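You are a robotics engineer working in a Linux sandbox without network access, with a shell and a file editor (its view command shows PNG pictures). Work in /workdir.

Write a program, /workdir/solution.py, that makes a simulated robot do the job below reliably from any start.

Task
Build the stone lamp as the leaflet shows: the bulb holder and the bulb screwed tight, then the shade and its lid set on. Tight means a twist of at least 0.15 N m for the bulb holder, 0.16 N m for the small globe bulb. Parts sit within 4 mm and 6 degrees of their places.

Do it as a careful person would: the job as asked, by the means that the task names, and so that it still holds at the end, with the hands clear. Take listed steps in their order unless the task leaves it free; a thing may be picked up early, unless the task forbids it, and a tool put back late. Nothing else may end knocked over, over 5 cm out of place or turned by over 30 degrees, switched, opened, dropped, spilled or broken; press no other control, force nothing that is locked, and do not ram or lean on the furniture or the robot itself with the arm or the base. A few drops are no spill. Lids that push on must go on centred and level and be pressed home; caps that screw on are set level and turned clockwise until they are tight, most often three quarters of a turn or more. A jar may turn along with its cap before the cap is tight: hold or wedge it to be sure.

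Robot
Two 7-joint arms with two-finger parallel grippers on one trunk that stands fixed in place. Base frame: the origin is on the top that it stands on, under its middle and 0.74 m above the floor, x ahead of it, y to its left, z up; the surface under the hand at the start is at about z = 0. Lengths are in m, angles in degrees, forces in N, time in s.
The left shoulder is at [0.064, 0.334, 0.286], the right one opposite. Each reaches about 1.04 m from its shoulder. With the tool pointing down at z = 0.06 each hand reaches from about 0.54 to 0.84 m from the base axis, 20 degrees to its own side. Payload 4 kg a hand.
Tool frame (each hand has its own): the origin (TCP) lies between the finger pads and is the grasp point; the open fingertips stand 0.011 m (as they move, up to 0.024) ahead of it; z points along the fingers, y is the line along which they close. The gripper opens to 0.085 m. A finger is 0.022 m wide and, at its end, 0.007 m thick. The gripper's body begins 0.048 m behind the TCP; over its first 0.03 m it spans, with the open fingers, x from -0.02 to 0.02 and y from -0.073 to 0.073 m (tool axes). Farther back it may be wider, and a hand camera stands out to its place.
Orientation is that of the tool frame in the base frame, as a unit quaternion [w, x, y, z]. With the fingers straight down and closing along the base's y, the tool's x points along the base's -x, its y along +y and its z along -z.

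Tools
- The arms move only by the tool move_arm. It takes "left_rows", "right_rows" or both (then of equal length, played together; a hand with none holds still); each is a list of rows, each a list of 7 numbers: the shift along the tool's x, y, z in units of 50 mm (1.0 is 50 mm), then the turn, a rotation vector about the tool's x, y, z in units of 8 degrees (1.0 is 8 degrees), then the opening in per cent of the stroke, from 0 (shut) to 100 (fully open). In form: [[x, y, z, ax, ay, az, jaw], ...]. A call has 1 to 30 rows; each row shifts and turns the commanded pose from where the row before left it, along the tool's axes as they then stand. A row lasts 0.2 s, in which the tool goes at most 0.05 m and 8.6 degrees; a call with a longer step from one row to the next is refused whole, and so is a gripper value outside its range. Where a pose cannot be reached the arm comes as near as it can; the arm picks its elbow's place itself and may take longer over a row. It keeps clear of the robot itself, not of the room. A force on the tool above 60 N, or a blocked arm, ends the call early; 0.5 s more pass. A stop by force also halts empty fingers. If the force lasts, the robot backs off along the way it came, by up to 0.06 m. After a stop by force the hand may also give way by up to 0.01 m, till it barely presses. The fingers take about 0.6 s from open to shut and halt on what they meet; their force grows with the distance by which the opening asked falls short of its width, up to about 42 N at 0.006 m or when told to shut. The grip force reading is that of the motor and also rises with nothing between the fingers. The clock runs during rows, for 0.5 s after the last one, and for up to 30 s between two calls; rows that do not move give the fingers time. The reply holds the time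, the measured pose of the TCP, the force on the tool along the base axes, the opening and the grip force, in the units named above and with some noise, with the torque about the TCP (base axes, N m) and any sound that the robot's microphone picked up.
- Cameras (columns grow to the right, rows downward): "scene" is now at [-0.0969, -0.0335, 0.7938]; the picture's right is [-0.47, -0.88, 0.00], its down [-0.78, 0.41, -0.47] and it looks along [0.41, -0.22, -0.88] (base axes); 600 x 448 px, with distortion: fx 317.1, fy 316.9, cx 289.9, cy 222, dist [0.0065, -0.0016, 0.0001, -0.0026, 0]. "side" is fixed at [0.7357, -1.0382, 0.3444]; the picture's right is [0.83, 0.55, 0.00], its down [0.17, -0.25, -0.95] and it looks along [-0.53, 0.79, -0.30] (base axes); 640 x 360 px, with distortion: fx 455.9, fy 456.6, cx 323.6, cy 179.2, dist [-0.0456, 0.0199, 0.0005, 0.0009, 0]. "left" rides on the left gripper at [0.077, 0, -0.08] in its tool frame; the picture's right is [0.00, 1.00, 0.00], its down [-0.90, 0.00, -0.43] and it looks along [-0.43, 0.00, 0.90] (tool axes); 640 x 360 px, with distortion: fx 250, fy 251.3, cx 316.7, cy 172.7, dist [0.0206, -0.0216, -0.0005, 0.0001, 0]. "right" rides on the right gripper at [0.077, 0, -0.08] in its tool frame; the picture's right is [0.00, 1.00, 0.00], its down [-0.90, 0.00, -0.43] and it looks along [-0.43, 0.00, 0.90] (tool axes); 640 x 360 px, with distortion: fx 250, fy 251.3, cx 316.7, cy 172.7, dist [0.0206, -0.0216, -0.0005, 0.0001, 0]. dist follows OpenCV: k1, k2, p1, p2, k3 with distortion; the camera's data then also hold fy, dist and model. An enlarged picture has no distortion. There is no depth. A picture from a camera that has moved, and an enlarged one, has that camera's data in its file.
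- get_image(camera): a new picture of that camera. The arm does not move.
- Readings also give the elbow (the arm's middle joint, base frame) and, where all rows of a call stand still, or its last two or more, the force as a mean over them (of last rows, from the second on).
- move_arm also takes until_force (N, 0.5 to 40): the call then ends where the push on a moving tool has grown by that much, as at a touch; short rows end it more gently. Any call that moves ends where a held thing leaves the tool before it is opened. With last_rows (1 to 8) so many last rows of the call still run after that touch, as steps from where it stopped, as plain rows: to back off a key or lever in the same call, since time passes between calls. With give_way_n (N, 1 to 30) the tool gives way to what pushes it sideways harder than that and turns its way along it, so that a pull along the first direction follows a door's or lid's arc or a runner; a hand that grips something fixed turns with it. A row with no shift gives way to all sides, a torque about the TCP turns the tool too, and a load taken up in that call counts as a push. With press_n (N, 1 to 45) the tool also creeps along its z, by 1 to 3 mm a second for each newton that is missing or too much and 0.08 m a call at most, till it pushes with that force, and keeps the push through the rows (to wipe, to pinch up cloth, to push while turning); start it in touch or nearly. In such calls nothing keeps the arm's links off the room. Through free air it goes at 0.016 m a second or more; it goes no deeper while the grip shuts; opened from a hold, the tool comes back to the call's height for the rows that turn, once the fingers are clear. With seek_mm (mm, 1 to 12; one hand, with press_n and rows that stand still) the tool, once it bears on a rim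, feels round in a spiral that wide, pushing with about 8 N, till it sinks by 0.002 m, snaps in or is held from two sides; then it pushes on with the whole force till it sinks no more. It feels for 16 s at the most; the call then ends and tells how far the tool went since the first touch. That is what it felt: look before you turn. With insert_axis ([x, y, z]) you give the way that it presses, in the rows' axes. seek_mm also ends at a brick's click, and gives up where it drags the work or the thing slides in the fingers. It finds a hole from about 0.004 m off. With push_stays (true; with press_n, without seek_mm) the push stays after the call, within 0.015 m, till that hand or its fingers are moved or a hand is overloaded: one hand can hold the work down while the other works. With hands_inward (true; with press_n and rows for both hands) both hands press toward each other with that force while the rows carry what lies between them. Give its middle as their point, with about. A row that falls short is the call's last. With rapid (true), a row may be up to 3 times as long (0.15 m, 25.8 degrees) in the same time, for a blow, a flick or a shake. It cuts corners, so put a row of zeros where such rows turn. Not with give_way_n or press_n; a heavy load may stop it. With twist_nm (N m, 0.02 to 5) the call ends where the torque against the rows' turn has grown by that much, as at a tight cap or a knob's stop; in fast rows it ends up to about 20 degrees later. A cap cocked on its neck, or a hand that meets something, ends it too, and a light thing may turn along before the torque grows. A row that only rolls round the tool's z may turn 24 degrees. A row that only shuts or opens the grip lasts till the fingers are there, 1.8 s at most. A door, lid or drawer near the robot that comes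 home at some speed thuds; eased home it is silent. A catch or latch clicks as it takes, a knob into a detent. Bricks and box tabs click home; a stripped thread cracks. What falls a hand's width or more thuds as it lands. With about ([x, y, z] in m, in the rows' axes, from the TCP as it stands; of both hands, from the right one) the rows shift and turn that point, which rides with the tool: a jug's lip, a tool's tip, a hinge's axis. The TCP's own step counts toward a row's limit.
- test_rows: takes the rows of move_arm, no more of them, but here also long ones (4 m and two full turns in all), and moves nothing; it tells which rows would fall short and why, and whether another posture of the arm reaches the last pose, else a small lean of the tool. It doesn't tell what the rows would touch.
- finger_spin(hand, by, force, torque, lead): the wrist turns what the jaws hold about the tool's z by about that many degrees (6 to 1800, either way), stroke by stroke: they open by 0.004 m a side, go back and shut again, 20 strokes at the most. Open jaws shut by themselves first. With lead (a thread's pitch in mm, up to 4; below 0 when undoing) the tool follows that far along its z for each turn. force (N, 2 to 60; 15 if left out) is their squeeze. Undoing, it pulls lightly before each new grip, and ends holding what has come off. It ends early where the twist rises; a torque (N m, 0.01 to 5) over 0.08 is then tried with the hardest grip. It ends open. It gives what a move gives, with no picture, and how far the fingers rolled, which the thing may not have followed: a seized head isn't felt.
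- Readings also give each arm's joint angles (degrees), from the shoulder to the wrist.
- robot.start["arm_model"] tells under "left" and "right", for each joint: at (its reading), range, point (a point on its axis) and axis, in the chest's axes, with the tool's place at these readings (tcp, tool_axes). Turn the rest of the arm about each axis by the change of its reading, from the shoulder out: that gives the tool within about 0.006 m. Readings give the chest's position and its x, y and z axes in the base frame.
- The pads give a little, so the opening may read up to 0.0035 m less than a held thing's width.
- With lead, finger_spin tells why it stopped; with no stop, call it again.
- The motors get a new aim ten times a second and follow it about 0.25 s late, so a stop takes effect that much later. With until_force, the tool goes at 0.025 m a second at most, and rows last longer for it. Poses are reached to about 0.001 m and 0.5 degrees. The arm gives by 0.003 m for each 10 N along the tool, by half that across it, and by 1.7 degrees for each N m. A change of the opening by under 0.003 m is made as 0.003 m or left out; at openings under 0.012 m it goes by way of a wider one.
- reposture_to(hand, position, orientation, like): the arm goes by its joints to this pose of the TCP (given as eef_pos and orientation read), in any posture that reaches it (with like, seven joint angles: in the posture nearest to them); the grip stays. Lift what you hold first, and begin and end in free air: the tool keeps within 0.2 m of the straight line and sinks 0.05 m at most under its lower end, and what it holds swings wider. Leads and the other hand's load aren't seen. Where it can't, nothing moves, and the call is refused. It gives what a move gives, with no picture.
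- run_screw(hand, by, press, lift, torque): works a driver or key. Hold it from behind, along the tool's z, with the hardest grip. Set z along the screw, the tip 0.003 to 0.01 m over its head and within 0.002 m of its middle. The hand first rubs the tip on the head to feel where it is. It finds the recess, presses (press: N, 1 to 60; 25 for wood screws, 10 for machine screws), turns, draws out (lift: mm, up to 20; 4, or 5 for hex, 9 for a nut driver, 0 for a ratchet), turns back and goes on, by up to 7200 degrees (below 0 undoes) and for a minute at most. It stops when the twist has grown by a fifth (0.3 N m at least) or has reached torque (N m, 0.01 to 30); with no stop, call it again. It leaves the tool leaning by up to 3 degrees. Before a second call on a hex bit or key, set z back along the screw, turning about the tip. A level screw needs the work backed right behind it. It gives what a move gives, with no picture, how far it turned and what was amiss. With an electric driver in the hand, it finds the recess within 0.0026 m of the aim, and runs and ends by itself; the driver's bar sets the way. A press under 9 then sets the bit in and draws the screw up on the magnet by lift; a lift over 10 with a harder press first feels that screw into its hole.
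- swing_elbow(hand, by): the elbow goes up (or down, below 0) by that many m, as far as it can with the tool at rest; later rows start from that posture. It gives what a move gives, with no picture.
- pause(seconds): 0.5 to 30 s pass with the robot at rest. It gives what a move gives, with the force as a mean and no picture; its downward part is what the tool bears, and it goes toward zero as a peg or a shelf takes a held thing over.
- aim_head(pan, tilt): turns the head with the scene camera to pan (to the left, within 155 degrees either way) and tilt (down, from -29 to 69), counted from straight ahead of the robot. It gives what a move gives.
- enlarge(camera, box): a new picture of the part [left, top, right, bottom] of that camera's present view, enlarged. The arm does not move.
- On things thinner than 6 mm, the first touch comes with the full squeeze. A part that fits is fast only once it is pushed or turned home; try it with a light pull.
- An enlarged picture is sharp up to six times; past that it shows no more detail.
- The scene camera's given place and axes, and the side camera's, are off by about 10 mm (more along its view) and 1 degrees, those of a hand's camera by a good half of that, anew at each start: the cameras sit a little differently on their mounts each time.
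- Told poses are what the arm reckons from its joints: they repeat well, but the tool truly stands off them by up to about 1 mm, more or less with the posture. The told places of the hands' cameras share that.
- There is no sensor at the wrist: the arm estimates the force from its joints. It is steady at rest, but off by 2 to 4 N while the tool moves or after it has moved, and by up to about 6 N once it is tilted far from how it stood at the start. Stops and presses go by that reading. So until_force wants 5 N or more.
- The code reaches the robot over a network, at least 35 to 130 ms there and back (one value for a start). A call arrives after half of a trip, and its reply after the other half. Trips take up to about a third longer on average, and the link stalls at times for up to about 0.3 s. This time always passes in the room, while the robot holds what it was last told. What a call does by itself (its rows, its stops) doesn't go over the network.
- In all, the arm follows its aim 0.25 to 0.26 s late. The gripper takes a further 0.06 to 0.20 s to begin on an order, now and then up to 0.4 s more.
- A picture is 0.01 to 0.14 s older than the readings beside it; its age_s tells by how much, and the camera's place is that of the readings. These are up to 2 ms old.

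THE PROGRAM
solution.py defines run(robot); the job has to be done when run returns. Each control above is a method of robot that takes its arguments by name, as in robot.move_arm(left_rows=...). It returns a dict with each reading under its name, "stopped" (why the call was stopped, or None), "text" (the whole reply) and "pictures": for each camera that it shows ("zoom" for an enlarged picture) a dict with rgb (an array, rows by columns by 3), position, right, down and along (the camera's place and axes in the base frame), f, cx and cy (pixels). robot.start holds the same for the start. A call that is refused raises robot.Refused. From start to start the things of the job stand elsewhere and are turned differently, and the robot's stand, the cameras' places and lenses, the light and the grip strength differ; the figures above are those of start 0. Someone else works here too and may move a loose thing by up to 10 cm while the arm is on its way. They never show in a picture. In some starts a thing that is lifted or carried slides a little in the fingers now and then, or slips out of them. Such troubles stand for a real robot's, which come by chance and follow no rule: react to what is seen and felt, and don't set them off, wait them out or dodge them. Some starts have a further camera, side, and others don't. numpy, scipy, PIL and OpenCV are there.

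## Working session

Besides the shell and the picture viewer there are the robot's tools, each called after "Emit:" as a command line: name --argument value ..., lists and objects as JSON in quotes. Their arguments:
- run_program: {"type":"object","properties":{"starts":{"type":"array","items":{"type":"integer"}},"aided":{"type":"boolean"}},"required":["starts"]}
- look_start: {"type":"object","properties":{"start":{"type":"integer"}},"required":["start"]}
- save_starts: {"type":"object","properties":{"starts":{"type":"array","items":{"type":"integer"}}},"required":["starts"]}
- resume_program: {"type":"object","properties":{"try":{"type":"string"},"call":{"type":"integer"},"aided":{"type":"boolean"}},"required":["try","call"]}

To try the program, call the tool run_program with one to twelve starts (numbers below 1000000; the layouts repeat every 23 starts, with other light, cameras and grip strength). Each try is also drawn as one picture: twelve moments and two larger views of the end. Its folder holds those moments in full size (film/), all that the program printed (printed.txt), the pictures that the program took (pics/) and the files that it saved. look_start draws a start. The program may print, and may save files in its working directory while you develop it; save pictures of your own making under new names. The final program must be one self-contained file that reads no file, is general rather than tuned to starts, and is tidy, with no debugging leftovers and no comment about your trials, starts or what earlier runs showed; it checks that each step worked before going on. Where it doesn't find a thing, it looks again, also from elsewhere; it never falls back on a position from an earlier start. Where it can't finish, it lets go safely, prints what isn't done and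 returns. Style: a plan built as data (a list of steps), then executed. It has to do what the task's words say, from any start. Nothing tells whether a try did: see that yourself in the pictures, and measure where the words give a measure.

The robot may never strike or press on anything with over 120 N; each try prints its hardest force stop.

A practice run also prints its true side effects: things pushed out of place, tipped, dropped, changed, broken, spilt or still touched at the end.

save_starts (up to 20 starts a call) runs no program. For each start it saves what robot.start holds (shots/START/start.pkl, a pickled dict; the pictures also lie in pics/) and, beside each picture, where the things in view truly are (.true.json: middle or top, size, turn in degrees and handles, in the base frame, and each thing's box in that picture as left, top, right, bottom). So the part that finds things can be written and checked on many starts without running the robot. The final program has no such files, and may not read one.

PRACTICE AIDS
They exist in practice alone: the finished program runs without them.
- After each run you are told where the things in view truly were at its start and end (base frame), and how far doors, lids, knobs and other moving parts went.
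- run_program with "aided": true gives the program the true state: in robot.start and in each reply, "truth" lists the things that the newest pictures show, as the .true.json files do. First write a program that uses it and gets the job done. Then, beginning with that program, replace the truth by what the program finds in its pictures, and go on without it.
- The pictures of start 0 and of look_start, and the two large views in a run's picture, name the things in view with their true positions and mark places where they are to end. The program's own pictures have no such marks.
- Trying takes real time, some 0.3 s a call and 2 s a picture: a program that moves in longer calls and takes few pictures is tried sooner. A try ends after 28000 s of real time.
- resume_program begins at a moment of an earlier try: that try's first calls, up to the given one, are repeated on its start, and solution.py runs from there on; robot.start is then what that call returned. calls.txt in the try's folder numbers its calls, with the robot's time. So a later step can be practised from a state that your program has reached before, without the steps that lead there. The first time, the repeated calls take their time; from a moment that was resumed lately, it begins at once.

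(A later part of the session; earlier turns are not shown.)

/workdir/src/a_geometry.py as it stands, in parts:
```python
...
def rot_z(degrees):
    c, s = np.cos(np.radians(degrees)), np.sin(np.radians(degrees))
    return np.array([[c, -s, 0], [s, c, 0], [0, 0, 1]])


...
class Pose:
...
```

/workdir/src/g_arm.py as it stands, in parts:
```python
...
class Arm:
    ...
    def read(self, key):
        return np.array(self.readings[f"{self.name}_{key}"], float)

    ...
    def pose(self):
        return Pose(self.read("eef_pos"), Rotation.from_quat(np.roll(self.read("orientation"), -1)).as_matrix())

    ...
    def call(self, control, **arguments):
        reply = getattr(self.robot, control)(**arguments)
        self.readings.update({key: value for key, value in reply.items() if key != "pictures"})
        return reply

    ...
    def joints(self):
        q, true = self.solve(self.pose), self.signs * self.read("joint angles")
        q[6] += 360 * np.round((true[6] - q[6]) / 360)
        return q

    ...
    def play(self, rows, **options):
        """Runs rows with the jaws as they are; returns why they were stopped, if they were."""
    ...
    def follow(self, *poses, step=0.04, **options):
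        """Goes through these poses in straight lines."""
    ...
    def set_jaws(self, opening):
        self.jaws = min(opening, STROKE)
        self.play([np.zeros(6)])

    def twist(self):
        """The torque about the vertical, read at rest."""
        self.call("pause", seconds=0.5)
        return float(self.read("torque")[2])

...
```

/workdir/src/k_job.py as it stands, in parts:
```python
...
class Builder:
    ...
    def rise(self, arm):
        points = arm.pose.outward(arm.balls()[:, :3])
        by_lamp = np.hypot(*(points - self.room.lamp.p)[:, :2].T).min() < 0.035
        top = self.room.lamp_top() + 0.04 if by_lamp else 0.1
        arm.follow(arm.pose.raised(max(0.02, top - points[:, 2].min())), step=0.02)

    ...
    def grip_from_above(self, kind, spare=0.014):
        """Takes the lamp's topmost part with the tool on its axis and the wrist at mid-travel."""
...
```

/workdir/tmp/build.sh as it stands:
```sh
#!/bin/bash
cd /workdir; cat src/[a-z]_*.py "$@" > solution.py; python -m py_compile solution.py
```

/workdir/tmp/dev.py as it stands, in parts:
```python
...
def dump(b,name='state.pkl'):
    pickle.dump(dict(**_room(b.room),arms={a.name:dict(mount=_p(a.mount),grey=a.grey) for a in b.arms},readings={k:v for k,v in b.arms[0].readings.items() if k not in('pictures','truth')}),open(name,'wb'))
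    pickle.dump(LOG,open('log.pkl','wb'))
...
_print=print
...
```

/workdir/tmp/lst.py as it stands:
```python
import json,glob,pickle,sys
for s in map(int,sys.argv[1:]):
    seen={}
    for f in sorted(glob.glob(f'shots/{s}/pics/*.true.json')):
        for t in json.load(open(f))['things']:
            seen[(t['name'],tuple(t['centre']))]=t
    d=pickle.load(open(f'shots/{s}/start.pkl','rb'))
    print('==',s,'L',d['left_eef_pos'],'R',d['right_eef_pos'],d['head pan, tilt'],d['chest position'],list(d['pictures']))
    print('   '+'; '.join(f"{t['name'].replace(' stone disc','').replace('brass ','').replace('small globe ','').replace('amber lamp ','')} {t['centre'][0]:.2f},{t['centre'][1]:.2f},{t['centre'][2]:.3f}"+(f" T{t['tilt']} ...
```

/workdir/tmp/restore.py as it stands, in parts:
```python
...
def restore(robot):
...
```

View /workdir/tmp/a.png

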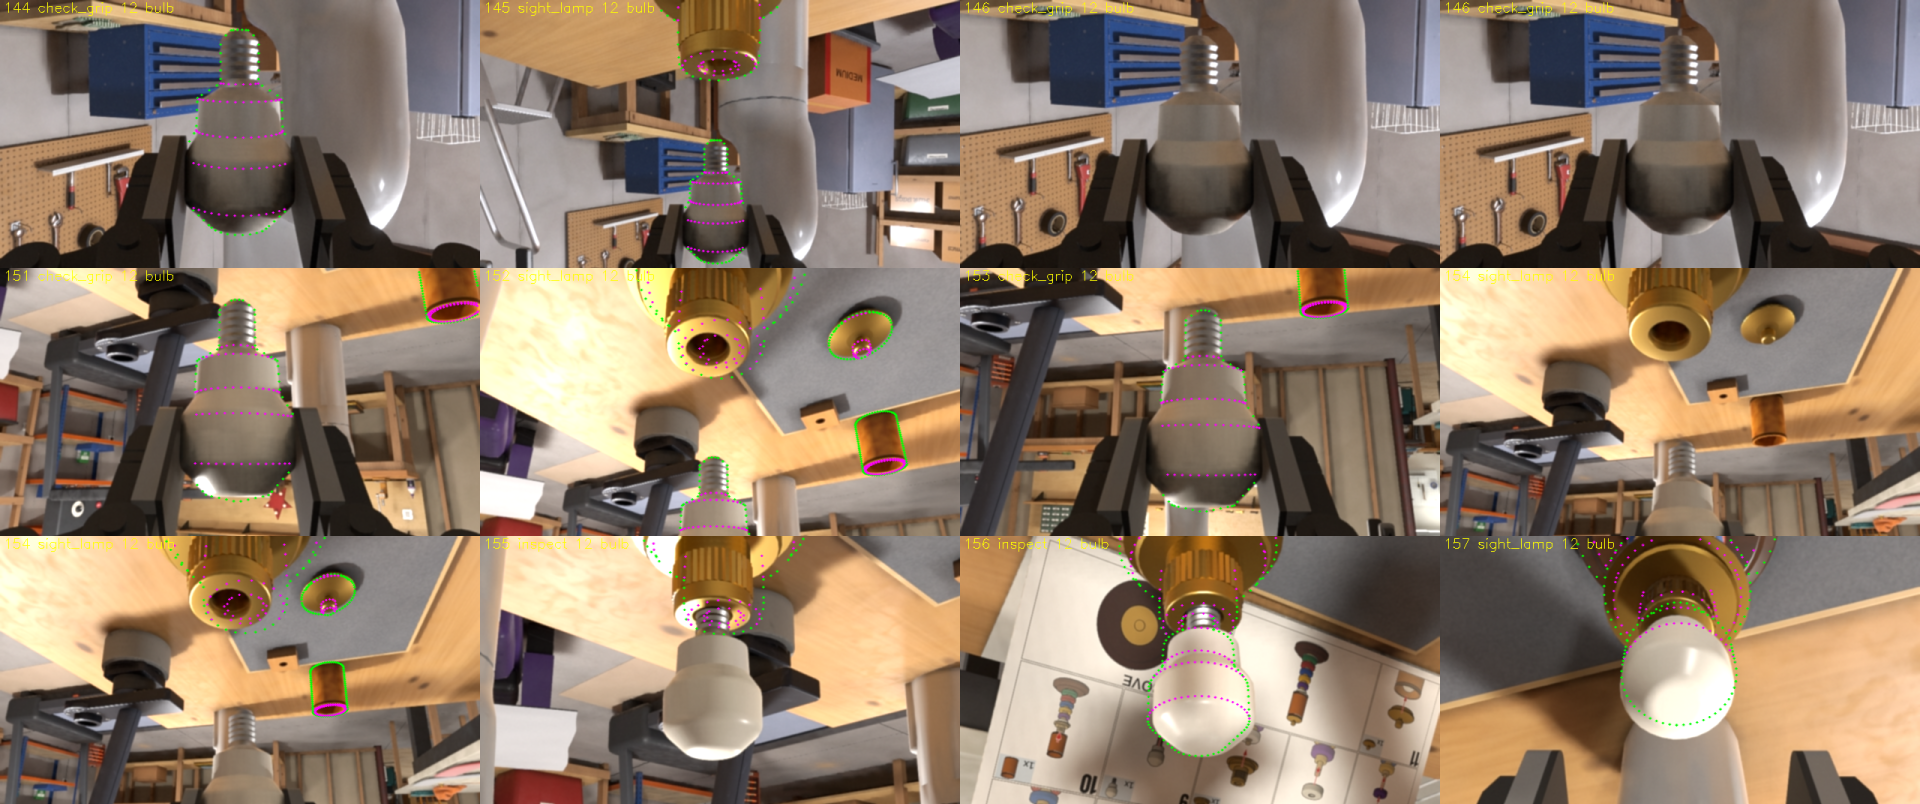

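```bash
cd /workdir && cat tmp/xl.py; cat tmp/x7.py; grep -n -A12 "^11 holder" runs/027_start0/dbg.txt | cut -c1-260; for r in 027_start1 027_start2; do grep -A9 "^11 holder" $r runs/$r/dbg.txt 2>/dev/null| cut -c1-260; done; python3 tmp/lst.py 0 2 | cut -c1-400
```

```text
def truth_of(*names):
    T=LOG[-1]['truth']; T=T['things'] if isinstance(T,dict) else T
    return [(x['name'][:12],x['centre'],x['yaw'],x['tilt']) for x in T or [] if any(w in x['name'] for w in names)]
def side(b,arm,z,tag,r=.03,lean=-65,d=.2):
    t=b.room.on_lamp(z).p
    go_to_any(arm,sorted(viewpoints(arm,t,d,lean),key=lambda p:arm.pose.gap(p)[1])); arm.close_up(t,r)
    _print(tag,len(LOG)-1,truth_of('lid','shade','bulb','base'))
def run(robot):
    b=restore(robot); room=b.room; arm=b.busy; room.built.append(('lid',.23))
    try:
        arm=b.grip_from_above('lid'); arm.set_jaws(0); _print('grip',arm.opening,arm.pose.p); T=arm.pose
        arm.follow(T.raised(.12)); o=arm.other
        room.built.pop()
        # tilt the lid toward the other hand
        H=Pose(np.array([.40,.10,.36]),downward(-90,60))
        _print(arm.slack(H)); arm.travel(H)
        lid=(arm.pose@Pose(np.array([0,0,.034+.012]))).p
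        poses=[p for d in (.22,.26) for l in (-60,-75,-90) for p in viewpoints(o,lid,d,l)]
        poses.sort(key=lambda p:angle_between((p@CAMERA).p-lid,arm.pose.axis))
        _print(go_to_any(o,poses),angle_between((o.pose@CAMERA).p-lid,arm.pose.axis)); o.close_up(lid,.05)
        o.park(); arm.travel(T.raised(.08)); arm.follow(T.raised(.006),step=.02); arm.settle(T.raised(.006))
        arm.follow(T.raised(-.008),step=.003,until_force=7); _print('touch',arm.pose.p-T.p,arm.read('contact_force'))
        r=arm.play([np.zeros(6)]*10,press_n=12,seek_mm=4); _print(r,arm.pose.p-T.p,arm.read('contact_force'))
        r=arm.play([np.zeros(6)]*10,press_n=30); _print(r,arm.pose.p-T.p,arm.read('contact_force'))
        r=arm.play([[0,0,0,0,0,s*1.] for s in (1,1,-1,-1,-1,-1,1,1)],press_n=30); _print(r,arm.pose.p-T.p,arm.read('contact_force'))
        arm.set_jaws(.03); room.built.append(('lid',.23)); b.rise(arm)
        side(b,arm,.235,'after',.04)
    finally: dump(b)
80:11 holder right pic 124 at [302.4, -454.0, 30.1] tilt 0 score 0.57 lean -15.0 slant 15 cost 0.34 slack 16
81-   grip pic 125 open 27.5 moved [0.2, 0.5, -0.1] lean -13.9
82-   lamp pic 126 moved [0.4, -0.2] score 0.57
83-   ! right move_arm ['until_force'] 556.2 stopped in row 4 (right hand): the force on the tool changed by as muc  [348.3, -214.8, 206.3] 
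84-   release z 156.0 F [ 2.8 -0.2 -1.8]
85-   inspect pic 127 seated ['m0.44 off0.8 dz-0.5 tilt0.2']
86-## 128 Done: put the holder on.
87-   lamp pic 128 moved [0.4, 0.1] score 0.36
88-   ! right finger_spin ['hand', 'by', 'force', 'torque', 'lead'] 704.8 the twist at the wrist rose to the torque asked for  [345.2, -215.2, 200.7] 27.0
89- 0.06 0.22 0.21 0.17 0.15 0.18 0.14 0.18 0.20 0.22 0.22 0.23 0.27 0.24 0.17 0.22 0.27 0.28 0.26 0.20 0.24   ! right finger_spin ['hand', 'by', 'force', 'torque', 'lead'] 755.6 the twist at the wrist rose to the torque asked for  [344.9, -214.7, 200.8] 1.0
90- -0.09 0.03 0.09 0.04 0.08 0.08 0.01 0.02 0.07 0.07 0.04 0.06 0.14 0.12 0.08 0.02 0.03 0.00 -0.05 -0.01 0.00   ! right finger_spin ['hand', 'by', 'force', 'torque', 'lead'] 806.5 the twist at the wrist rose to the torque asked for  [344.9, -214.4, 200.6] 
91- 0.14 0.31 0.30 0.30 0.20 0.23 0.19 0.23 0.23 0.18 0.20 0.20 0.19 0.25 0.16 0.23 0.27 0.23 0.26 0.26 0.23## 129 Trying again to screw the holder tight: it is not tight.
92-   lamp pic 129 moved [1.1, 0.5] score 0.28
runs/027_start1/dbg.txt:11 holder right pic 119 at [192.2, 4.5, 30.1] tilt 0 score 0.71 lean 0.0 slant 0 cost 0.19 slack 14
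runs/027_start1/dbg.txt-   grip pic 120 open 27.6 moved [0.4, 0.2, -1.2] lean 0.7
runs/027_start1/dbg.txt-   lamp pic 121 moved [-0.2, -0.1] score 0.6
runs/027_start1/dbg.txt-   ! right move_arm ['until_force'] 556.7 stopped in row 4 (right hand): the force on the tool changed by as muc  [244.3, 283.4, 205.2] 
runs/027_start1/dbg.txt-   release z 156.6 F [-1.9  0.2 -1.3]
runs/027_start1/dbg.txt-   inspect pic 122 seated ['m0.44 off0.8 dz-0.6 tilt0.3']
runs/027_start1/dbg.txt-## 123 Done: put the holder on.
runs/027_start1/dbg.txt-   lamp pic 123 moved [0.6, 0.5] score 0.4
runs/027_start1/dbg.txt-   ! right finger_spin ['hand', 'by', 'force', 'torque', 'lead'] 715.8 the twist at the wrist rose to the torque asked for  [243.1, 282.4, 200.7] 135.0
runs/027_start1/dbg.txt- -0.05 0.03 0.12 0.12 0.21 0.29 0.41   inspect pic 124 seated ['m0.44 off2.3 dz-2.1 tilt0.4']
runs/027_start2/dbg.txt:11 holder right pic 123 at [217.2, 143.9, 30.1] tilt 0 score 0.67 lean 0.0 slant 0 cost 0.16 slack 30
runs/027_start2/dbg.txt-   grip pic 124 open 27.6 moved [-0.9, 0.6, -0.5] lean 1.2
runs/027_start2/dbg.txt-   lamp pic 125 moved [2.2, 0.8] score 0.59
runs/027_start2/dbg.txt-   ! right move_arm ['until_force'] 562.2 stopped in row 4 (right hand): the force on the tool changed by as muc  [246.3, 284.9, 205.1] 
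runs/027_start2/dbg.txt-   release z 155.9 F [ 1.8 -5.  -2. ]
runs/027_start2/dbg.txt-   inspect pic 126 seated ['m0.41 off0.7 dz-0.5 tilt0.2']
runs/027_start2/dbg.txt-## 127 Done: put the holder on.
runs/027_start2/dbg.txt-   lamp pic 127 moved [-0.4, 0.4] score 0.39
runs/027_start2/dbg.txt-   ! right finger_spin ['hand', 'by', 'force', 'torque', 'lead'] 729.6 the twist at the wrist rose to the torque asked for  [244.9, 284.9, 200.6] 170.0
runs/027_start2/dbg.txt- -0.03 0.16 0.28 0.20 0.32   inspect pic 128 seated ['m0.43 off1.3 dz-1.1 tilt0.2']
== 0 L [0.4511, -0.0885, 0.2926] R [0.4739, -0.5842, 0.2631] [-28.0, 62.0] [-0.0002, 0.0, 0.2858] ['scene', 'right', 'left', 'side']
   shade 0.38,-0.34,0.051; blue 0.28,-0.36,0.019; shade lid 0.50,-0.59,0.026; spacer 0.36,-0.63,0.005; spacer 0.40,-0.42,0.017; spacer 0.42,-0.53,0.017; spacer 0.46,-0.50,0.017; spacer 0.50,-0.47,0.017; bulb holder 0.30,-0.45,0.030; green 0.41,-0.01,0.019; lamp leaflet 0.63,-0.03,0.133 Y-90.0; purple 0.47,-0.08,0.019; red 0.30,0.04,0.019; bulb 0.43,-0.60,0.025 T75; white 0.24,-0.05,0.014 T25; yell
== 2 L [0.4169, 0.5389, 0.2936] R [0.3752, 0.0302, 0.3116] [32.4, 55.9] [-0.0001, -0.0, 0.2858] ['scene', 'right', 'left', 'side']
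   shade 0.29,-0.15,0.039; blue 0.16,0.46,0.019; shade lid 0.29,0.06,0.026; spacer 0.28,0.16,0.017; spacer 0.35,0.23,0.017; spacer 0.36,0.01,0.017; spacer 0.36,0.07,0.017; spacer 0.39,0.18,0.017; bulb holder 0.20,0.07,0.030; green 0.38,0.43,0.019; lamp leaflet 0.53,0.47,0.133 Y-90.0; purple 0.39,0.29,0.019; red 0.23,0.64,0.013 T14; bulb 0.23,-0.03,0.031 T98; white 0.14,0.57,0.015 T28; yellow 0.36,
```

```bash
cd /workdir && python3 tmp/res.py 027_start0 128 && cat > tmp/x8.py <<'E'
def yaws():
    arm=B.busy; r=arm.robot.enlarge(camera=arm.name,box=[0,0,640,360]); T=r['truth']; T=T['things'] if isinstance(T,dict) else T
    return [(x['name'][:11],x['yaw'],x['centre']) for x in T if any(w in x['name'] for w in ('holder','base','white'))]
def run(robot):
    global B
    B=b=restore(robot); room=b.room
    try:
        arm=b.grip_from_above('holder'); _print('start',yaws())
        for k in range(4):
            r=arm.call("finger_spin", hand=arm.name, by=720, force=20, torque=.25, lead=1.); arm.jaws=arm.opening
            _print(r['t'],r['stopped'],r.get('fingers rolled'),yaws())
            if r['stopped']: break
        _print(r['text'][:900])
        idle=arm.twist(); arm.set_jaws(0); _print('idle',idle,arm.twist(),arm.read('contact_force'))
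        for k in range(4):
            o=[]
            for j in range(3): arm.play([[0,0,0,0,0,.1]]); o.append(round(arm.twist(),2))
            _print(o,round(arm.joints()[6],1),yaws())
        arm.set_jaws(.04); idle=arm.twist(); arm.set_jaws(0)
        arm.play([np.zeros(6)]*8,press_n=15,push_stays=True); _print('pressed',idle,arm.twist(),arm.read('contact_force'),arm.pose.p)
        for k in range(4):
            o=[]
            for j in range(3): arm.play([[0,0,0,0,0,.1]],press_n=15,push_stays=True); o.append(round(arm.twist(),2))
            _print(o,round(arm.joints()[6],1),arm.read('contact_force'),yaws())
        arm.set_jaws(.04); _print(arm.twist(),yaws())
    finally: dump(b)
E
tmp/build.sh tmp/dev.py tmp/restore.py tmp/xl.py tmp/x8.py; grep -n "enlarge" runs/027_start0/calls.txt | sed -n 127,131p
```

```text
call 389 11 holder ['sight_lamp', 'grip_from_above', 'screw']
377:377 551.1 s enlarge
387:387 562.0 s enlarge
389:389 565.5 s enlarge
531:531 849.2 s enlarge
666:666 1009.7 s enlarge
```

Emit:
resume_program --try "027_start0" --call 389 --aided true

```text
start 0: the program ran to its end; ended at 761 s after 82 calls; force stops 0; side effects: lamp holder is still touched; picture: runs/028_start0/film.png
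truly, at the start (base frame, m): green stone disc middle [0.409, -0.009, 0.019], turned -180.0 degrees; brass spacer middle [0.458, -0.504, 0.017], turned -87.0 degrees; red stone disc middle [0.304, 0.035, 0.019], turned -160.0 degrees; brass spacer middle [0.417, -0.529, 0.017], turned 83.0 degrees; blue stone disc middle [0.28, -0.363, 0.019], turned -167.0 degrees; brass spacer middle [0.501, -0.466, 0.017], turned -122.0 degrees; yellow stone disc middle [0.322, 0.14, 0.007], turned -10.0 degrees; brass spacer middle [0.398, -0.421, 0.017], turned 121.0 degrees; purple stone disc middle [0.475, -0.084, 0.019], turned -130.0 degrees; brass spacer middle [0.358, -0.632, 0.005], turned 119.0 degrees; white stone disc middle [0.239, -0.046, 0.014], turned 131.0 degrees; amber lamp shade middle [0.375, -0.344, 0.051], turned 177.0 degrees; brass shade lid middle [0.503, -0.595, 0.026], turned -30.0 degrees; bulb holder middle [0.302, -0.454, 0.03], turned 170.0 degrees; small globe bulb middle [0.431, -0.6, 0.025], turned -3.0 degrees; lamp leaflet middle [0.627, -0.03, 0.133], turned -90.0 degrees
truly, at the end (base frame, m): green stone disc middle [0.346, -0.214, 0.047], turned 179.0 degrees; brass spacer middle [0.346, -0.215, 0.146], turned -49.0 degrees; red stone disc middle [0.347, -0.215, 0.069], turned 166.0 degrees; brass spacer middle [0.346, -0.214, 0.124], turned 136.0 degrees; blue stone disc middle [0.346, -0.215, 0.091], turned -157.0 degrees; brass spacer middle [0.346, -0.214, 0.102], turned -83.0 degrees; yellow stone disc middle [0.346, -0.214, 0.113], turned -14.0 degrees; brass spacer middle [0.346, -0.215, 0.08], turned 146.0 degrees; purple stone disc middle [0.346, -0.215, 0.135], turned -152.0 degrees; brass spacer middle [0.346, -0.214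, 0.058], turned 161.0 degrees; white stone disc middle [0.346, -0.214, 0.157], turned 49.0 degrees; amber lamp shade middle [0.375, -0.344, 0.051], turned 177.0 degrees; brass shade lid middle [0.503, -0.595, 0.026], turned -30.0 degrees; bulb holder middle [0.346, -0.215, 0.181], turned -175.0 degrees; small globe bulb middle [0.432, -0.6, 0.025], turned -3.0 degrees; lamp base middle [0.346, -0.215, 0.092], turned -91.0 degrees
]
left_orientation: [0.0, 0.993, 0.117, 0.002]
left_contact_force: [0.7, 0.2, 0.9]
left_mean force: [0.87, 0.24, 0.85]
left_torque: [0.0, 0.16, -0.11]
left_opening: 0.0525
left_gripper_force: 0.0
left_joint angles: [-63.8, -0.9, -48.6, 93.7, -0.7, 86.7, 1.8]
left_elbow: [0.0481, 0.323, 0.7062]
right_eef_pos: [0.3446, -0.2147, 0.2012]
right_orientation: [-0.006, 0.995, -0.099, 0.003]
right_contact_force: [-1.5, 1.5, -0.9]
right_mean force: [-1.48, 1.47, -0.93]
right_torque: [-0.34, -0.05, -0.1]
right_opening: 0.0415
right_gripper_force: 0.1
right_joint angles: [14.0, 7.8, -8.2, 120.0, 0.8, 51.6, -34.0]
right_elbow: [0.116, -0.3222, 0.7029]
chest position: [-0.0002, 0.0, 0.2858]
chest axes: [[1.0, 0.0, 0.0], [0.0, 1.0, 0.0], [0.0, 0.0, 1.0]]
head pan, tilt: [-28.0, 62.0]
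fingers rolled: 2.0
strokes: 2
stopped: the twist at the wrist rose to the
idle -0.09 -0.06 [-1.6  1.6 -0.7]
[0.03, 0.05, -0.02] 34.8 [('white stone', 55.0, [0.345, -0.214, 0.157]), ('bulb holder', -161.0, [0.345, -0.215, 0.182]), ('lamp base', -90.0, [0.345, -0.215, 0.092])]
[0.06, 0.06, 0.1] 37.4 [('white stone', 55.0, [0.345, -0.214, 0.157]), ('bulb holder', -163.0, [0.345, -0.215, 0.182]), ('lamp base', -90.0, [0.345, -0.215, 0.092])]
[0.17, 0.17, 0.22] 40.1 [('white stone', 54.0, [0.345, -0.214, 0.157]), ('bulb holder', -166.0, [0.345, -0.215, 0.182]), ('lamp base', -90.0, [0.345, -0.215, 0.092])]
[0.22, 0.18, 0.23] 42.5 [('white stone', 53.0, [0.345, -0.214, 0.157]), ('bulb holder', -168.0, [0.345, -0.215, 0.181]), ('lamp base', -90.0, [0.345, -0.215, 0.092])]
pressed 0.1 0.12 [-3.3 -1.4 14.9] [ 0.3448 -0.2144  0.2012]
[0.24, 0.28, 0.21] 45.3 [-3.8 -1.2 14.3] [('white stone', 52.0, [0.346, -0.214, 0.157]), ('bulb holder', -169.0, [0.346, -0.215, 0.181]), ('lamp base', -91.0, [0.346, -0.215, 0.092])]
[0.23, 0.2, 0.19] 47.6 [-4.6 -0.5 15.4] [('white stone', 51.0, [0.346, -0.214, 0.157]), ('bulb holder', -171.0, [0.346, -0.215, 0.181]), ('lamp base', -91.0, [0.346, -0.215, 0.092])]
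[0.27, 0.28, 0.29] 49.5 [-4.1  0.5 15.9] [('white stone', 50.0, [0.346, -0.214, 0.157]), ('bulb holder', -173.0, [0.346, -0.215, 0.181]), ('lamp base', -91.0, [0.346, -0.215, 0.092])]
[0.39, 0.37, 0.36] 52.1 [-2.3 -0.2 15.7] [('white stone', 49.0, [0.346, -0.214, 0.157]), ('bulb holder', -175.0, [0.346, -0.215, 0.181]), ('lamp base', -91.0, [0.346, -0.215, 0.092])]
0.06 [('white stone', 49.0, [0.346, -0.214, 0.157]), ('bulb holder', -175.0, [0.346, -0.215, 0.181]), ('lamp base', -91.0, [0.346, -0.215, 0.092])]
```

```bash
cd /workdir && head -c 1500 runs/028_start0/printed.txt; sed -n '92,100p' runs/027_start0/dbg.txt | cut -c1-260; grep -A8 "^12 bulb" runs/027_start0/dbg.txt | tail -3 | cut -c1-200;  grep -A11 "^12 bulb" runs/027_start1/dbg.txt | cut -c1-200
```

```text
start [('white stone', 58.0, [0.345, -0.215, 0.157]), ('bulb holder', -130.0, [0.346, -0.215, 0.186]), ('lamp base', -90.0, [0.346, -0.215, 0.092])]
631.7 None 720.0 [('white stone', 58.0, [0.345, -0.215, 0.157]), ('bulb holder', -131.0, [0.346, -0.215, 0.184]), ('lamp base', -90.0, [0.346, -0.215, 0.092])]
691.1 None 720.0 [('white stone', 57.0, [0.345, -0.214, 0.157]), ('bulb holder', -132.0, [0.345, -0.215, 0.182]), ('lamp base', -90.0, [0.345, -0.215, 0.092])]
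703.9 the twist at the wrist rose to the torque asked for 2.0 [('white stone', 56.0, [0.345, -0.215, 0.157]), ('bulb holder', -159.0, [0.345, -0.215, 0.182]), ('lamp base', -90.0, [0.345, -0.215, 0.092])]
t: 703.9
left_eef_pos: [0.3534, 0.3995, 0.3799]
left_orientation: [0.0, 0.993, 0.117, 0.002]
left_contact_force: [0.7, 0.2, 0.9]
left_mean force: [0.87, 0.24, 0.85]
left_torque: [0.0, 0.16, -0.11]
left_opening: 0.0525
left_gripper_force: 0.0
left_joint angles: [-63.8, -0.9, -48.6, 93.7, -0.7, 86.7, 1.8]
left_elbow: [0.0481, 0.323, 0.7062]
right_eef_pos: [0.3446, -0.2147, 0.2012]
right_orientation: [-0.006, 0.995, -0.099, 0.003]
right_contact_force: [-1.5, 1.5, -0.9]
right_mean force: [-1.48, 1.47, -0.93]
right_torque: [-0.34, -0.05, -0.1]
right_opening: 0.0415
right_gripper_force: 0.1
right_joint angles: [14.0, 7.8, -8.2, 120.0, 0.8, 51.6, -34.0]
right_elbow: [0.116, -0.3222, 0.7029]
chest position: [-0.0002, 0.0, 0.2858]
chest axes: [[1.0, 0.0, 0.0], [0.0, 1.0, 0.0], [0.0, 0.0, 1.0]]
head pan, tilt: [-28.0, 62.0]
   lamp pic 129 moved [1.1, 0.5] score 0.28
   ! right finger_spin ['hand', 'by', 'force', 'torque', 'lead'] 867.5 the twist at the wrist rose to the torque asked for  [347.1, -213.9, 205.9] 
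 0.15 0.24 0.27 0.29 0.31 0.31 0.32 0.27 0.26 0.27 0.30 0.32 0.42 0.46 0.44 0.43 0.38 0.44 0.37 0.32 0.28   ! right finger_spin ['hand', 'by', 'force', 'torque', 'lead'] 918.9 the twist at the wrist rose to the torque asked for  [347.6, -214.4, 205.7] 1.0
 0.00 0.16 0.18 0.18 0.21 0.18 0.16 0.11 0.15 0.19 0.33 0.26 0.25 0.33 0.24 0.27 0.22 0.25 0.25 0.23 0.22   ! right finger_spin ['hand', 'by', 'force', 'torque', 'lead'] 970.8 the twist at the wrist rose to the torque asked for  [347.5, -215.0, 205.9] 1.0
 0.15 0.26 0.24 0.30 0.30 0.28 0.32 0.30 0.25 0.31 0.32 0.34 0.37 0.46 0.46 0.48 0.52   inspect pic 130 seated ['m0.47 off2.4 dz-1.1 tilt0.1']
## 131 Done: screw the holder tight.
12 bulb right pic 132 at [430.9, -600.6, 26.2] tilt 75 score 0.43 lean -32.0 slant 43 cost 0.79 slack 18
   grip pic 133 open 32.5 moved [2.5, -0.6, -0.6] lean -35.2
   lamp pic 134 moved [-2.2, 0.8] score 0.39
## 136 Done: put the bulb on.
   lamp pic 136 moved [-0.5, -0.6] score 0.54
   ! right finger_spin ['hand', 'by', 'force', 'torque', 'lead'] 1167.2 the twist at the wrist rose to the torque asked for  [345.7, -213.4, 240.8] 343.0
12 bulb left pic 130 at [249.9, 97.1, 26.2] tilt 74 score 0.33 lean -60.0 slant 19 cost 1.07 slack 10
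   grip pic 131 open 32.9 moved [1.4, -0.7, -0.6] lean -63.1
   lamp pic 132 moved [0.5, -1.7] score 0.42
   ! left move_arm ['until_force'] 788.8 stopped in row 6 (left hand): the force on the tool changed by as much  [252.6, 292.6, 242.7] 
   release z 181.4 F [-3.9  5.1  4.2]
   inspect pic 133 seated ['m0.60 off2.3 dz2.1 tilt0.6']
## 134 Done: put the bulb on.
   lamp pic 134 moved [-2.1, 0.1] score 0.53
   ! left finger_spin ['hand', 'by', 'force', 'torque', 'lead'] 913.1 the twist at the wrist rose to the torque asked for  [245.3, 281.1, 241.0] 341.0
 0.01 0.08 0.22 0.20 0.26 0.34 0.32 0.42   inspect pic 135 seated ['m0.55 off2.4 dz1.1 tilt0.6']
## 136 Done: screw the bulb tight.
13 shade left pic 137 at [389.7, 117.3, 51.0] tilt 0 score 0.39 lean 0.0 slant 0 cost 0.21 slack 23
```

```bash
cd /workdir && tail -5 runs/028_start0/calls.txt; grep -n "finger_spin" runs/028_start0/calls.txt; cat > tmp/x8.py <<'E'
def yaws():
    arm=B.busy; r=arm.robot.enlarge(camera=arm.name,box=[0,0,640,360]); T=r['truth']; T=T['things'] if isinstance(T,dict) else T
    return [x['yaw'] for x in T if any(w in x['name'] for w in ('holder','base','white'))]
def run(robot):
    global B
    B=b=restore(robot); room=b.room; arm=b.busy
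    try:
        o=[]
        for k in range(14): arm.play([[0,0,0,0,0,.2]]); o.append(round(arm.twist(),2))
        _print('free',o)
        arm.follow(Pose(arm.pose.p,rot_z(40)@arm.pose.R)); arm.play([[0,0,0,0,0,.4]]); idle=arm.twist()
        arm.set_jaws(0); _print('idle',idle,arm.twist(),arm.read('contact_force'),yaws())
        for k in range(8):
            o=[]
            for j in range(3): arm.play([[0,0,0,0,0,.15]]); o.append(round(arm.twist(),2))
            _print(o,round(arm.joints()[6],1),arm.read('contact_force')[2],yaws())
        arm.play([np.zeros(6)]*8,press_n=15,push_stays=True); _print('pressed',idle,arm.twist(),arm.read('contact_force'),arm.pose.p)
        for k in range(6):
            o=[]
            for j in range(3): arm.play([[0,0,0,0,0,.15]],press_n=15,push_stays=True); o.append(round(arm.twist(),2))
            _print(o,round(arm.joints()[6],1),arm.read('contact_force')[2],yaws(),arm.readings.get('heard'))
            if o[-1]>.8: break
        arm.set_jaws(.04); _print(arm.twist(),yaws()); b.rise(arm)
    finally: dump(b)
E
tmp/build.sh tmp/dev.py tmp/restore.py tmp/xl.py tmp/x8.py
```

```text
467 757.7 s pause
468 757.7 s enlarge
469 759.9 s move_arm
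470 761.0 s pause
471 761.0 s enlarge
399:399 631.7 s finger_spin
401:401 691.1 s finger_spin
403:403 703.9 s finger_spin
```

Emit:
resume_program --try "028_start0" --call 471 --aided true

```text
start 0: the program ran to its end; ended at 877 s after 138 calls; force stops 0; side effects: none; picture: runs/029_start0/film.png
truly, at the start (base frame, m): green stone disc middle [0.409, -0.009, 0.019], turned -180.0 degrees; brass spacer middle [0.458, -0.504, 0.017], turned -87.0 degrees; red stone disc middle [0.304, 0.035, 0.019], turned -160.0 degrees; brass spacer middle [0.417, -0.529, 0.017], turned 83.0 degrees; blue stone disc middle [0.28, -0.363, 0.019], turned -167.0 degrees; brass spacer middle [0.501, -0.466, 0.017], turned -122.0 degrees; yellow stone disc middle [0.322, 0.14, 0.007], turned -10.0 degrees; brass spacer middle [0.398, -0.421, 0.017], turned 121.0 degrees; purple stone disc middle [0.475, -0.084, 0.019], turned -130.0 degrees; brass spacer middle [0.358, -0.632, 0.005], turned 119.0 degrees; white stone disc middle [0.239, -0.046, 0.014], turned 131.0 degrees; amber lamp shade middle [0.375, -0.344, 0.051], turned 177.0 degrees; brass shade lid middle [0.503, -0.595, 0.026], turned -30.0 degrees; bulb holder middle [0.302, -0.454, 0.03], turned 170.0 degrees; small globe bulb middle [0.431, -0.6, 0.025], turned -3.0 degrees; lamp leaflet middle [0.627, -0.03, 0.133], turned -90.0 degrees
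truly, at the end (base frame, m): green stone disc middle [0.346, -0.214, 0.047], turned 177.0 degrees; brass spacer middle [0.346, -0.215, 0.146], turned -66.0 degrees; red stone disc middle [0.347, -0.215, 0.069], turned 156.0 degrees; brass spacer middle [0.347, -0.214, 0.124], turned 121.0 degrees; blue stone disc middle [0.346, -0.214, 0.091], turned -170.0 degrees; brass spacer middle [0.346, -0.214, 0.102], turned -96.0 degrees; yellow stone disc middle [0.346, -0.214, 0.113], turned -29.0 degrees; brass spacer middle [0.346, -0.215, 0.08], turned 134.0 degrees; purple stone disc middle [0.346, -0.214, 0.135], turned -169.0 degrees; white stone disc middle [0.346, -0.214, 0.157], turned 31.0 degrees; amber lamp shade middle [0.375, -0.344, 0.051], turned 177.0 degrees; brass shade lid middle [0.503, -0.595, 0.026], turned -30.0 degrees; bulb holder middle [0.346, -0.214, 0.181], turned 137.0 degrees; small globe bulb middle [0.432, -0.6, 0.025], turned -3.0 degrees; lamp base middle [0.346, -0.214, 0.092], turned -92.0 degrees; grey project board middle [0.38, -0.25, 0.014], turned -90.0 degrees
free [0.07, 0.13, 0.02, 0.15, 0.2, 0.2, 0.07, 0.11, 0.07, 0.0, 0.05, -0.04, 0.13, 0.23]
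idle 0.04 -0.1 [-3.9  2.2 13.1] [48.0, -176.0, -91.0]
[0.04, 0.12, 0.22] 40.7 11.4 [47.0, -179.0, -91.0]
[0.23, 0.08, 0.04] 44.1 12.3 [46.0, 177.0, -91.0]
[0.07, 0.11, 0.21] 47.8 11.3 [45.0, 174.0, -91.0]
[0.22, 0.17, 0.15] 51.7 12.0 [44.0, 170.0, -91.0]
[0.23, 0.24, 0.26] 54.9 10.6 [43.0, 166.0, -91.0]
[0.21, 0.16, 0.16] 58.3 11.8 [42.0, 163.0, -91.0]
[0.19, 0.15, 0.1] 62.0 11.1 [41.0, 159.0, -92.0]
[0.03, 0.09, 0.11] 65.7 10.8 [39.0, 156.0, -92.0]
pressed 0.04 0.02 [-2.1  1.3 15.7] [ 0.3455 -0.2143  0.1994]
[0.09, 0.16, 0.1] 68.7 15.8 [38.0, 153.0, -92.0] None
[0.1, 0.1, 0.16] 72.4 14.2 [37.0, 150.0, -92.0] None
[0.16, 0.16, 0.2] 76.1 15.6 [35.0, 146.0, -92.0] None
[0.18, 0.16, 0.3] 80.2 15.1 [34.0, 143.0, -92.0] None
[0.28, 0.23, 0.36] 83.8 14.0 [32.0, 140.0, -92.0] None
[0.27, 0.3, 0.36] 87.1 16.2 [31.0, 137.0, -92.0] None
0.05 [31.0, 137.0, -92.0]
```

```bash
cd /workdir && tail -4 runs/029_start0/calls.txt; cat > tmp/x8.py <<'E'
def yaws():
    arm=B.busy; r=arm.robot.enlarge(camera=arm.name,box=[0,0,640,360]); T=r['truth']; T=T['things'] if isinstance(T,dict) else T
    return [x['yaw'] for x in T if any(w in x['name'] for w in ('holder','base','white'))]
def run(robot):
    global B
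    B=b=restore(robot); room=b.room; arm=b.busy
    try:
        arm.follow(Pose(arm.pose.p,rot_z(120)@arm.pose.R)); arm.play([[0,0,0,0,0,.4]]); idle=arm.twist()
        arm.set_jaws(0); _print('idle',idle,arm.twist(),arm.read('contact_force'),yaws())
        arm.play([np.zeros(6)]*8,press_n=15,push_stays=True); _print('pressed',idle,arm.twist(),arm.read('contact_force'),arm.pose.p)
        for k in range(20):
            o=[]
            for j in range(4): arm.play([[0,0,0,0,0,.25]],press_n=15,push_stays=True); o.append(round(arm.twist(),2))
            _print(o,round(arm.joints()[6],1),round(arm.pose.p[2]*1e3,1),yaws(),arm.readings.get('heard') or '')
            if o[-1]>.85: break
        arm.set_jaws(.04); _print(arm.twist(),yaws())
    finally: dump(b)
E
tmp/build.sh tmp/dev.py tmp/restore.py tmp/xl.py tmp/x8.py
```

```text
606 874.6 s move_arm
607 875.7 s pause
608 875.8 s enlarge
609 877.1 s move_arm
```

Emit:
resume_program --try "029_start0" --call 608 --aided true

```text
start 0: the program ran to its end; ended at 1036 s after 191 calls; force stops 0; side effects: lamp holder is still touched; picture: runs/030_start0/film.png
truly, at the start (base frame, m): green stone disc middle [0.409, -0.009, 0.019], turned -180.0 degrees; brass spacer middle [0.458, -0.504, 0.017], turned -87.0 degrees; red stone disc middle [0.304, 0.035, 0.019], turned -160.0 degrees; brass spacer middle [0.417, -0.529, 0.017], turned 83.0 degrees; blue stone disc middle [0.28, -0.363, 0.019], turned -167.0 degrees; brass spacer middle [0.501, -0.466, 0.017], turned -122.0 degrees; yellow stone disc middle [0.322, 0.14, 0.007], turned -10.0 degrees; brass spacer middle [0.398, -0.421, 0.017], turned 121.0 degrees; purple stone disc middle [0.475, -0.084, 0.019], turned -130.0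 degrees; brass spacer middle [0.358, -0.632, 0.005], turned 119.0 degrees; white stone disc middle [0.239, -0.046, 0.014], turned 131.0 degrees; amber lamp shade middle [0.375, -0.344, 0.051], turned 177.0 degrees; brass shade lid middle [0.503, -0.595, 0.026], turned -30.0 degrees; bulb holder middle [0.302, -0.454, 0.03], turned 170.0 degrees; small globe bulb middle [0.431, -0.6, 0.025], turned -3.0 degrees; lamp leaflet middle [0.627, -0.03, 0.133], turned -90.0 degrees
truly, at the end (base frame, m): green stone disc middle [0.348, -0.225, 0.047], turned 159.0 degrees; brass spacer middle [0.347, -0.225, 0.146], turned -93.0 degrees; red stone disc middle [0.348, -0.225, 0.069], turned 132.0 degrees; brass spacer middle [0.348, -0.225, 0.124], turned 95.0 degrees; blue stone disc middle [0.347, -0.224, 0.091], turned 166.0 degrees; brass spacer middle [0.348, -0.224, 0.102], turned -121.0 degrees; yellow stone disc middle [0.348, -0.225, 0.113], turned -54.0 degrees; brass spacer middle [0.347, -0.225, 0.08], turned 110.0 degrees; purple stone disc middle [0.348, -0.225, 0.135], turned 165.0 degrees; white stone disc middle [0.348, -0.224, 0.157], turned 3.0 degrees; amber lamp shade middle [0.375, -0.344, 0.051], turned 177.0 degrees; brass shade lid middle [0.503, -0.596, 0.026], turned -30.0 degrees; bulb holder middle [0.348, -0.225, 0.181], turned 87.0 degrees; small globe bulb middle [0.431, -0.601, 0.025], turned -3.0 degrees; lamp base middle [0.348, -0.225, 0.092], turned -110.0 degrees; grey project board middle [0.381, -0.25, 0.014], turned -90.0 degrees
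idle 0.17 0.17 [-4.3 -1.  15.1] [32.0, 143.0, -92.0]
pressed 0.17 0.15 [-4. -1. 15.] [ 0.3456 -0.2145  0.1994]
[0.2, 0.23, 0.19, 0.19] -20.3 199.4 [30.0, 139.0, -92.0] 
[0.34, 0.38, 0.34, 0.24] -12.1 199.3 [28.0, 132.0, -93.0] 
[0.3, 0.3, 0.29, 0.3] -4.6 199.3 [26.0, 124.0, -93.0] 
[0.34, 0.34, 0.31, 0.31] 3.4 199.3 [24.0, 117.0, -93.0] 
[0.23, 0.19, 0.21, 0.25] 11.1 199.3 [22.0, 109.0, -93.0] 
[0.35, 0.32, 0.35, 0.73] 18.5 199.2 [20.0, 103.0, -94.0] 
[0.75, 0.47, 0.5, 0.45] 26.2 199.3 [20.0, 103.0, -94.0] 
[0.57, 0.49, 0.46, 0.58] 33.9 199.4 [19.0, 102.0, -94.0] 
[0.59, 0.61, 0.7, 0.52] 42.1 199.2 [19.0, 102.0, -94.0] 
[0.56, 0.5, 0.55, 0.75] 49.9 199.2 [19.0, 102.0, -95.0] 
[0.54, 0.42, 0.46, 0.51] 58.2 199.2 [18.0, 101.0, -95.0] 
[0.42, 0.43, 0.41, 0.5] 66.4 199.0 [18.0, 101.0, -95.0] 
[0.57, 0.62, 0.4, 0.58] 74.1 199.2 [17.0, 101.0, -96.0] 
[0.48, 0.52, 0.51, 0.5] 82.0 199.2 [17.0, 100.0, -96.0] 
[0.47, 0.63, 0.55, 0.54] 90.6 199.3 [16.0, 100.0, -97.0] 
[0.69, 0.7, 0.56, 0.57] 98.7 199.2 [15.0, 99.0, -98.0] 
[0.55, 0.47, 0.6, 0.64] 106.6 199.2 [13.0, 96.0, -100.0] 
[0.51, 0.34, 0.28, 0.48] 114.6 199.0 [9.0, 92.0, -104.0] 
[0.58, 0.38, 0.36, 0.48] 122.7 199.0 [5.0, 89.0, -108.0] 
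[0.48, 0.65, 0.68, 0.34] 131.2 199.1 [3.0, 87.0, -110.0] 
-0.07 [3.0, 87.0, -110.0]
```

```bash
cd /workdir
cat > tmp/x8.py <<'E'
def run(robot):
    global B
    B=b=restore(robot); room=b.room; arm=b.busy
    try:
        b.rise(arm); P=arm.pose
        for rep in range(3):
            arm.follow(Pose(P.p,rot_z(30)@P.R)); arm.follow(Pose(P.p,rot_z(24)@P.R)); o=[]; j=[]; q=[]
            for k in range(12):
                arm.play([[0,0,0,0,0,.25]]); q.append(float(arm.read('torque')[2])); o.append(round(arm.twist(),2)); j.append(float(arm.read('joint angles')[6]))
            _print('free',o,q,j[0],j[-1])
        _print([arm.twist() for _ in range(6)])
        o=[]
        for k in range(6): arm.set_jaws(.04+.01*(k%2)); o.append(arm.twist())
        _print('jaws',o)
        for tw in (.1,.15,.2,.25,.3):
            o=[]
            for rep in range(4):
                arm.follow(Pose(P.p,rot_z(90)@P.R)); arm.follow(Pose(P.p,rot_z(84)@P.R)); a=arm.joints()[6]
                arm.play([[0,0,0,0,0,.25]]*30,twist_nm=tw); o.append(round(arm.joints()[6]-a))
            _print('twist_nm',tw,o)
    finally: dump(b)
E
tmp/build.sh tmp/dev.py tmp/restore.py tmp/xl.py tmp/x8.py; tail -2 runs/030_start0/calls.txt
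```

```text
798 1035.7 s pause
799 1035.7 s enlarge
```

Emit:
resume_program --try "029_start0" --call 608

```text
start 0: the program ran to its end; ended at 1126 s after 157 calls; force stops 0; side effects: none; picture: runs/031_start0/film.png
truly, at the start (base frame, m): green stone disc middle [0.409, -0.009, 0.019], turned -180.0 degrees; brass spacer middle [0.458, -0.504, 0.017], turned -87.0 degrees; red stone disc middle [0.304, 0.035, 0.019], turned -160.0 degrees; brass spacer middle [0.417, -0.529, 0.017], turned 83.0 degrees; blue stone disc middle [0.28, -0.363, 0.019], turned -167.0 degrees; brass spacer middle [0.501, -0.466, 0.017], turned -122.0 degrees; yellow stone disc middle [0.322, 0.14, 0.007], turned -10.0 degrees; brass spacer middle [0.398, -0.421, 0.017], turned 121.0 degrees; purple stone disc middle [0.475, -0.084, 0.019], turned -130.0 degrees; brass spacer middle [0.358, -0.632, 0.005], turned 119.0 degrees; white stone disc middle [0.239, -0.046, 0.014], turned 131.0 degrees; amber lamp shade middle [0.375, -0.344, 0.051], turned 177.0 degrees; brass shade lid middle [0.503, -0.595, 0.026], turned -30.0 degrees; bulb holder middle [0.302, -0.454, 0.03], turned 170.0 degrees; small globe bulb middle [0.431, -0.6, 0.025], turned -3.0 degrees; lamp leaflet middle [0.627, -0.03, 0.133], turned -90.0 degrees
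truly, at the end (base frame, m): green stone disc middle [0.346, -0.214, 0.047], turned 177.0 degrees; brass spacer middle [0.346, -0.215, 0.146], turned -66.0 degrees; red stone disc middle [0.347, -0.215, 0.069], turned 156.0 degrees; brass spacer middle [0.347, -0.214, 0.124], turned 121.0 degrees; blue stone disc middle [0.346, -0.214, 0.091], turned -170.0 degrees; brass spacer middle [0.346, -0.214, 0.102], turned -96.0 degrees; yellow stone disc middle [0.346, -0.214, 0.113], turned -29.0 degrees; brass spacer middle [0.346, -0.215, 0.08], turned 134.0 degrees; purple stone disc middle [0.346, -0.214, 0.135], turned -169.0 degrees; white stone disc middle [0.346, -0.214, 0.157], turned 31.0 degrees; amber lamp shade middle [0.375, -0.344, 0.051], turned 177.0 degrees; brass shade lid middle [0.503, -0.595, 0.026], turned -30.0 degrees; bulb holder middle [0.346, -0.214, 0.181], turned 137.0 degrees; small globe bulb middle [0.432, -0.6, 0.025], turned -3.0 degrees; lamp base middle [0.346, -0.214, 0.092], turned -92.0 degrees; grey project board middle [0.38, -0.25, 0.014], turned -90.0 degrees
free [0.1, 0.12, 0.1, 0.06, 0.16, 0.09, 0.0, -0.06, 0.01, 0.23, 0.17, 0.08] [0.12, 0.13, 0.1, 0.05, 0.15, 0.09, 0.0, -0.05, 0.03, 0.23, 0.16, 0.1] -64.6 -86.5
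free [0.11, 0.12, 0.08, -0.04, 0.04, 0.06, 0.15, 0.11, 0.02, 0.01, 0.03, 0.07] [0.11, 0.12, 0.09, -0.03, 0.05, 0.06, 0.16, 0.1, 0.03, 0.0, 0.06, 0.05] -64.6 -86.9
free [-0.02, -0.03, 0.02, -0.01, -0.04, 0.03, 0.05, 0.03, 0.06, 0.14, 0.15, 0.05] [-0.02, -0.04, 0.03, 0.0, -0.03, 0.03, 0.06, 0.02, 0.05, 0.14, 0.14, 0.06] -64.5 -87.2
[0.06, 0.06, 0.05, 0.06, 0.05, 0.06]
jaws [-0.05, -0.02, -0.04, -0.04, -0.04, -0.03]
twist_nm 0.1 [12, 3, 61, 36]
twist_nm 0.15 [17, 3, 60, 5]
twist_nm 0.2 [60, 60, 60, 6]
twist_nm 0.25 [60, 60, 60, 44]
twist_nm 0.3 [60, 8, 56, 60]
```

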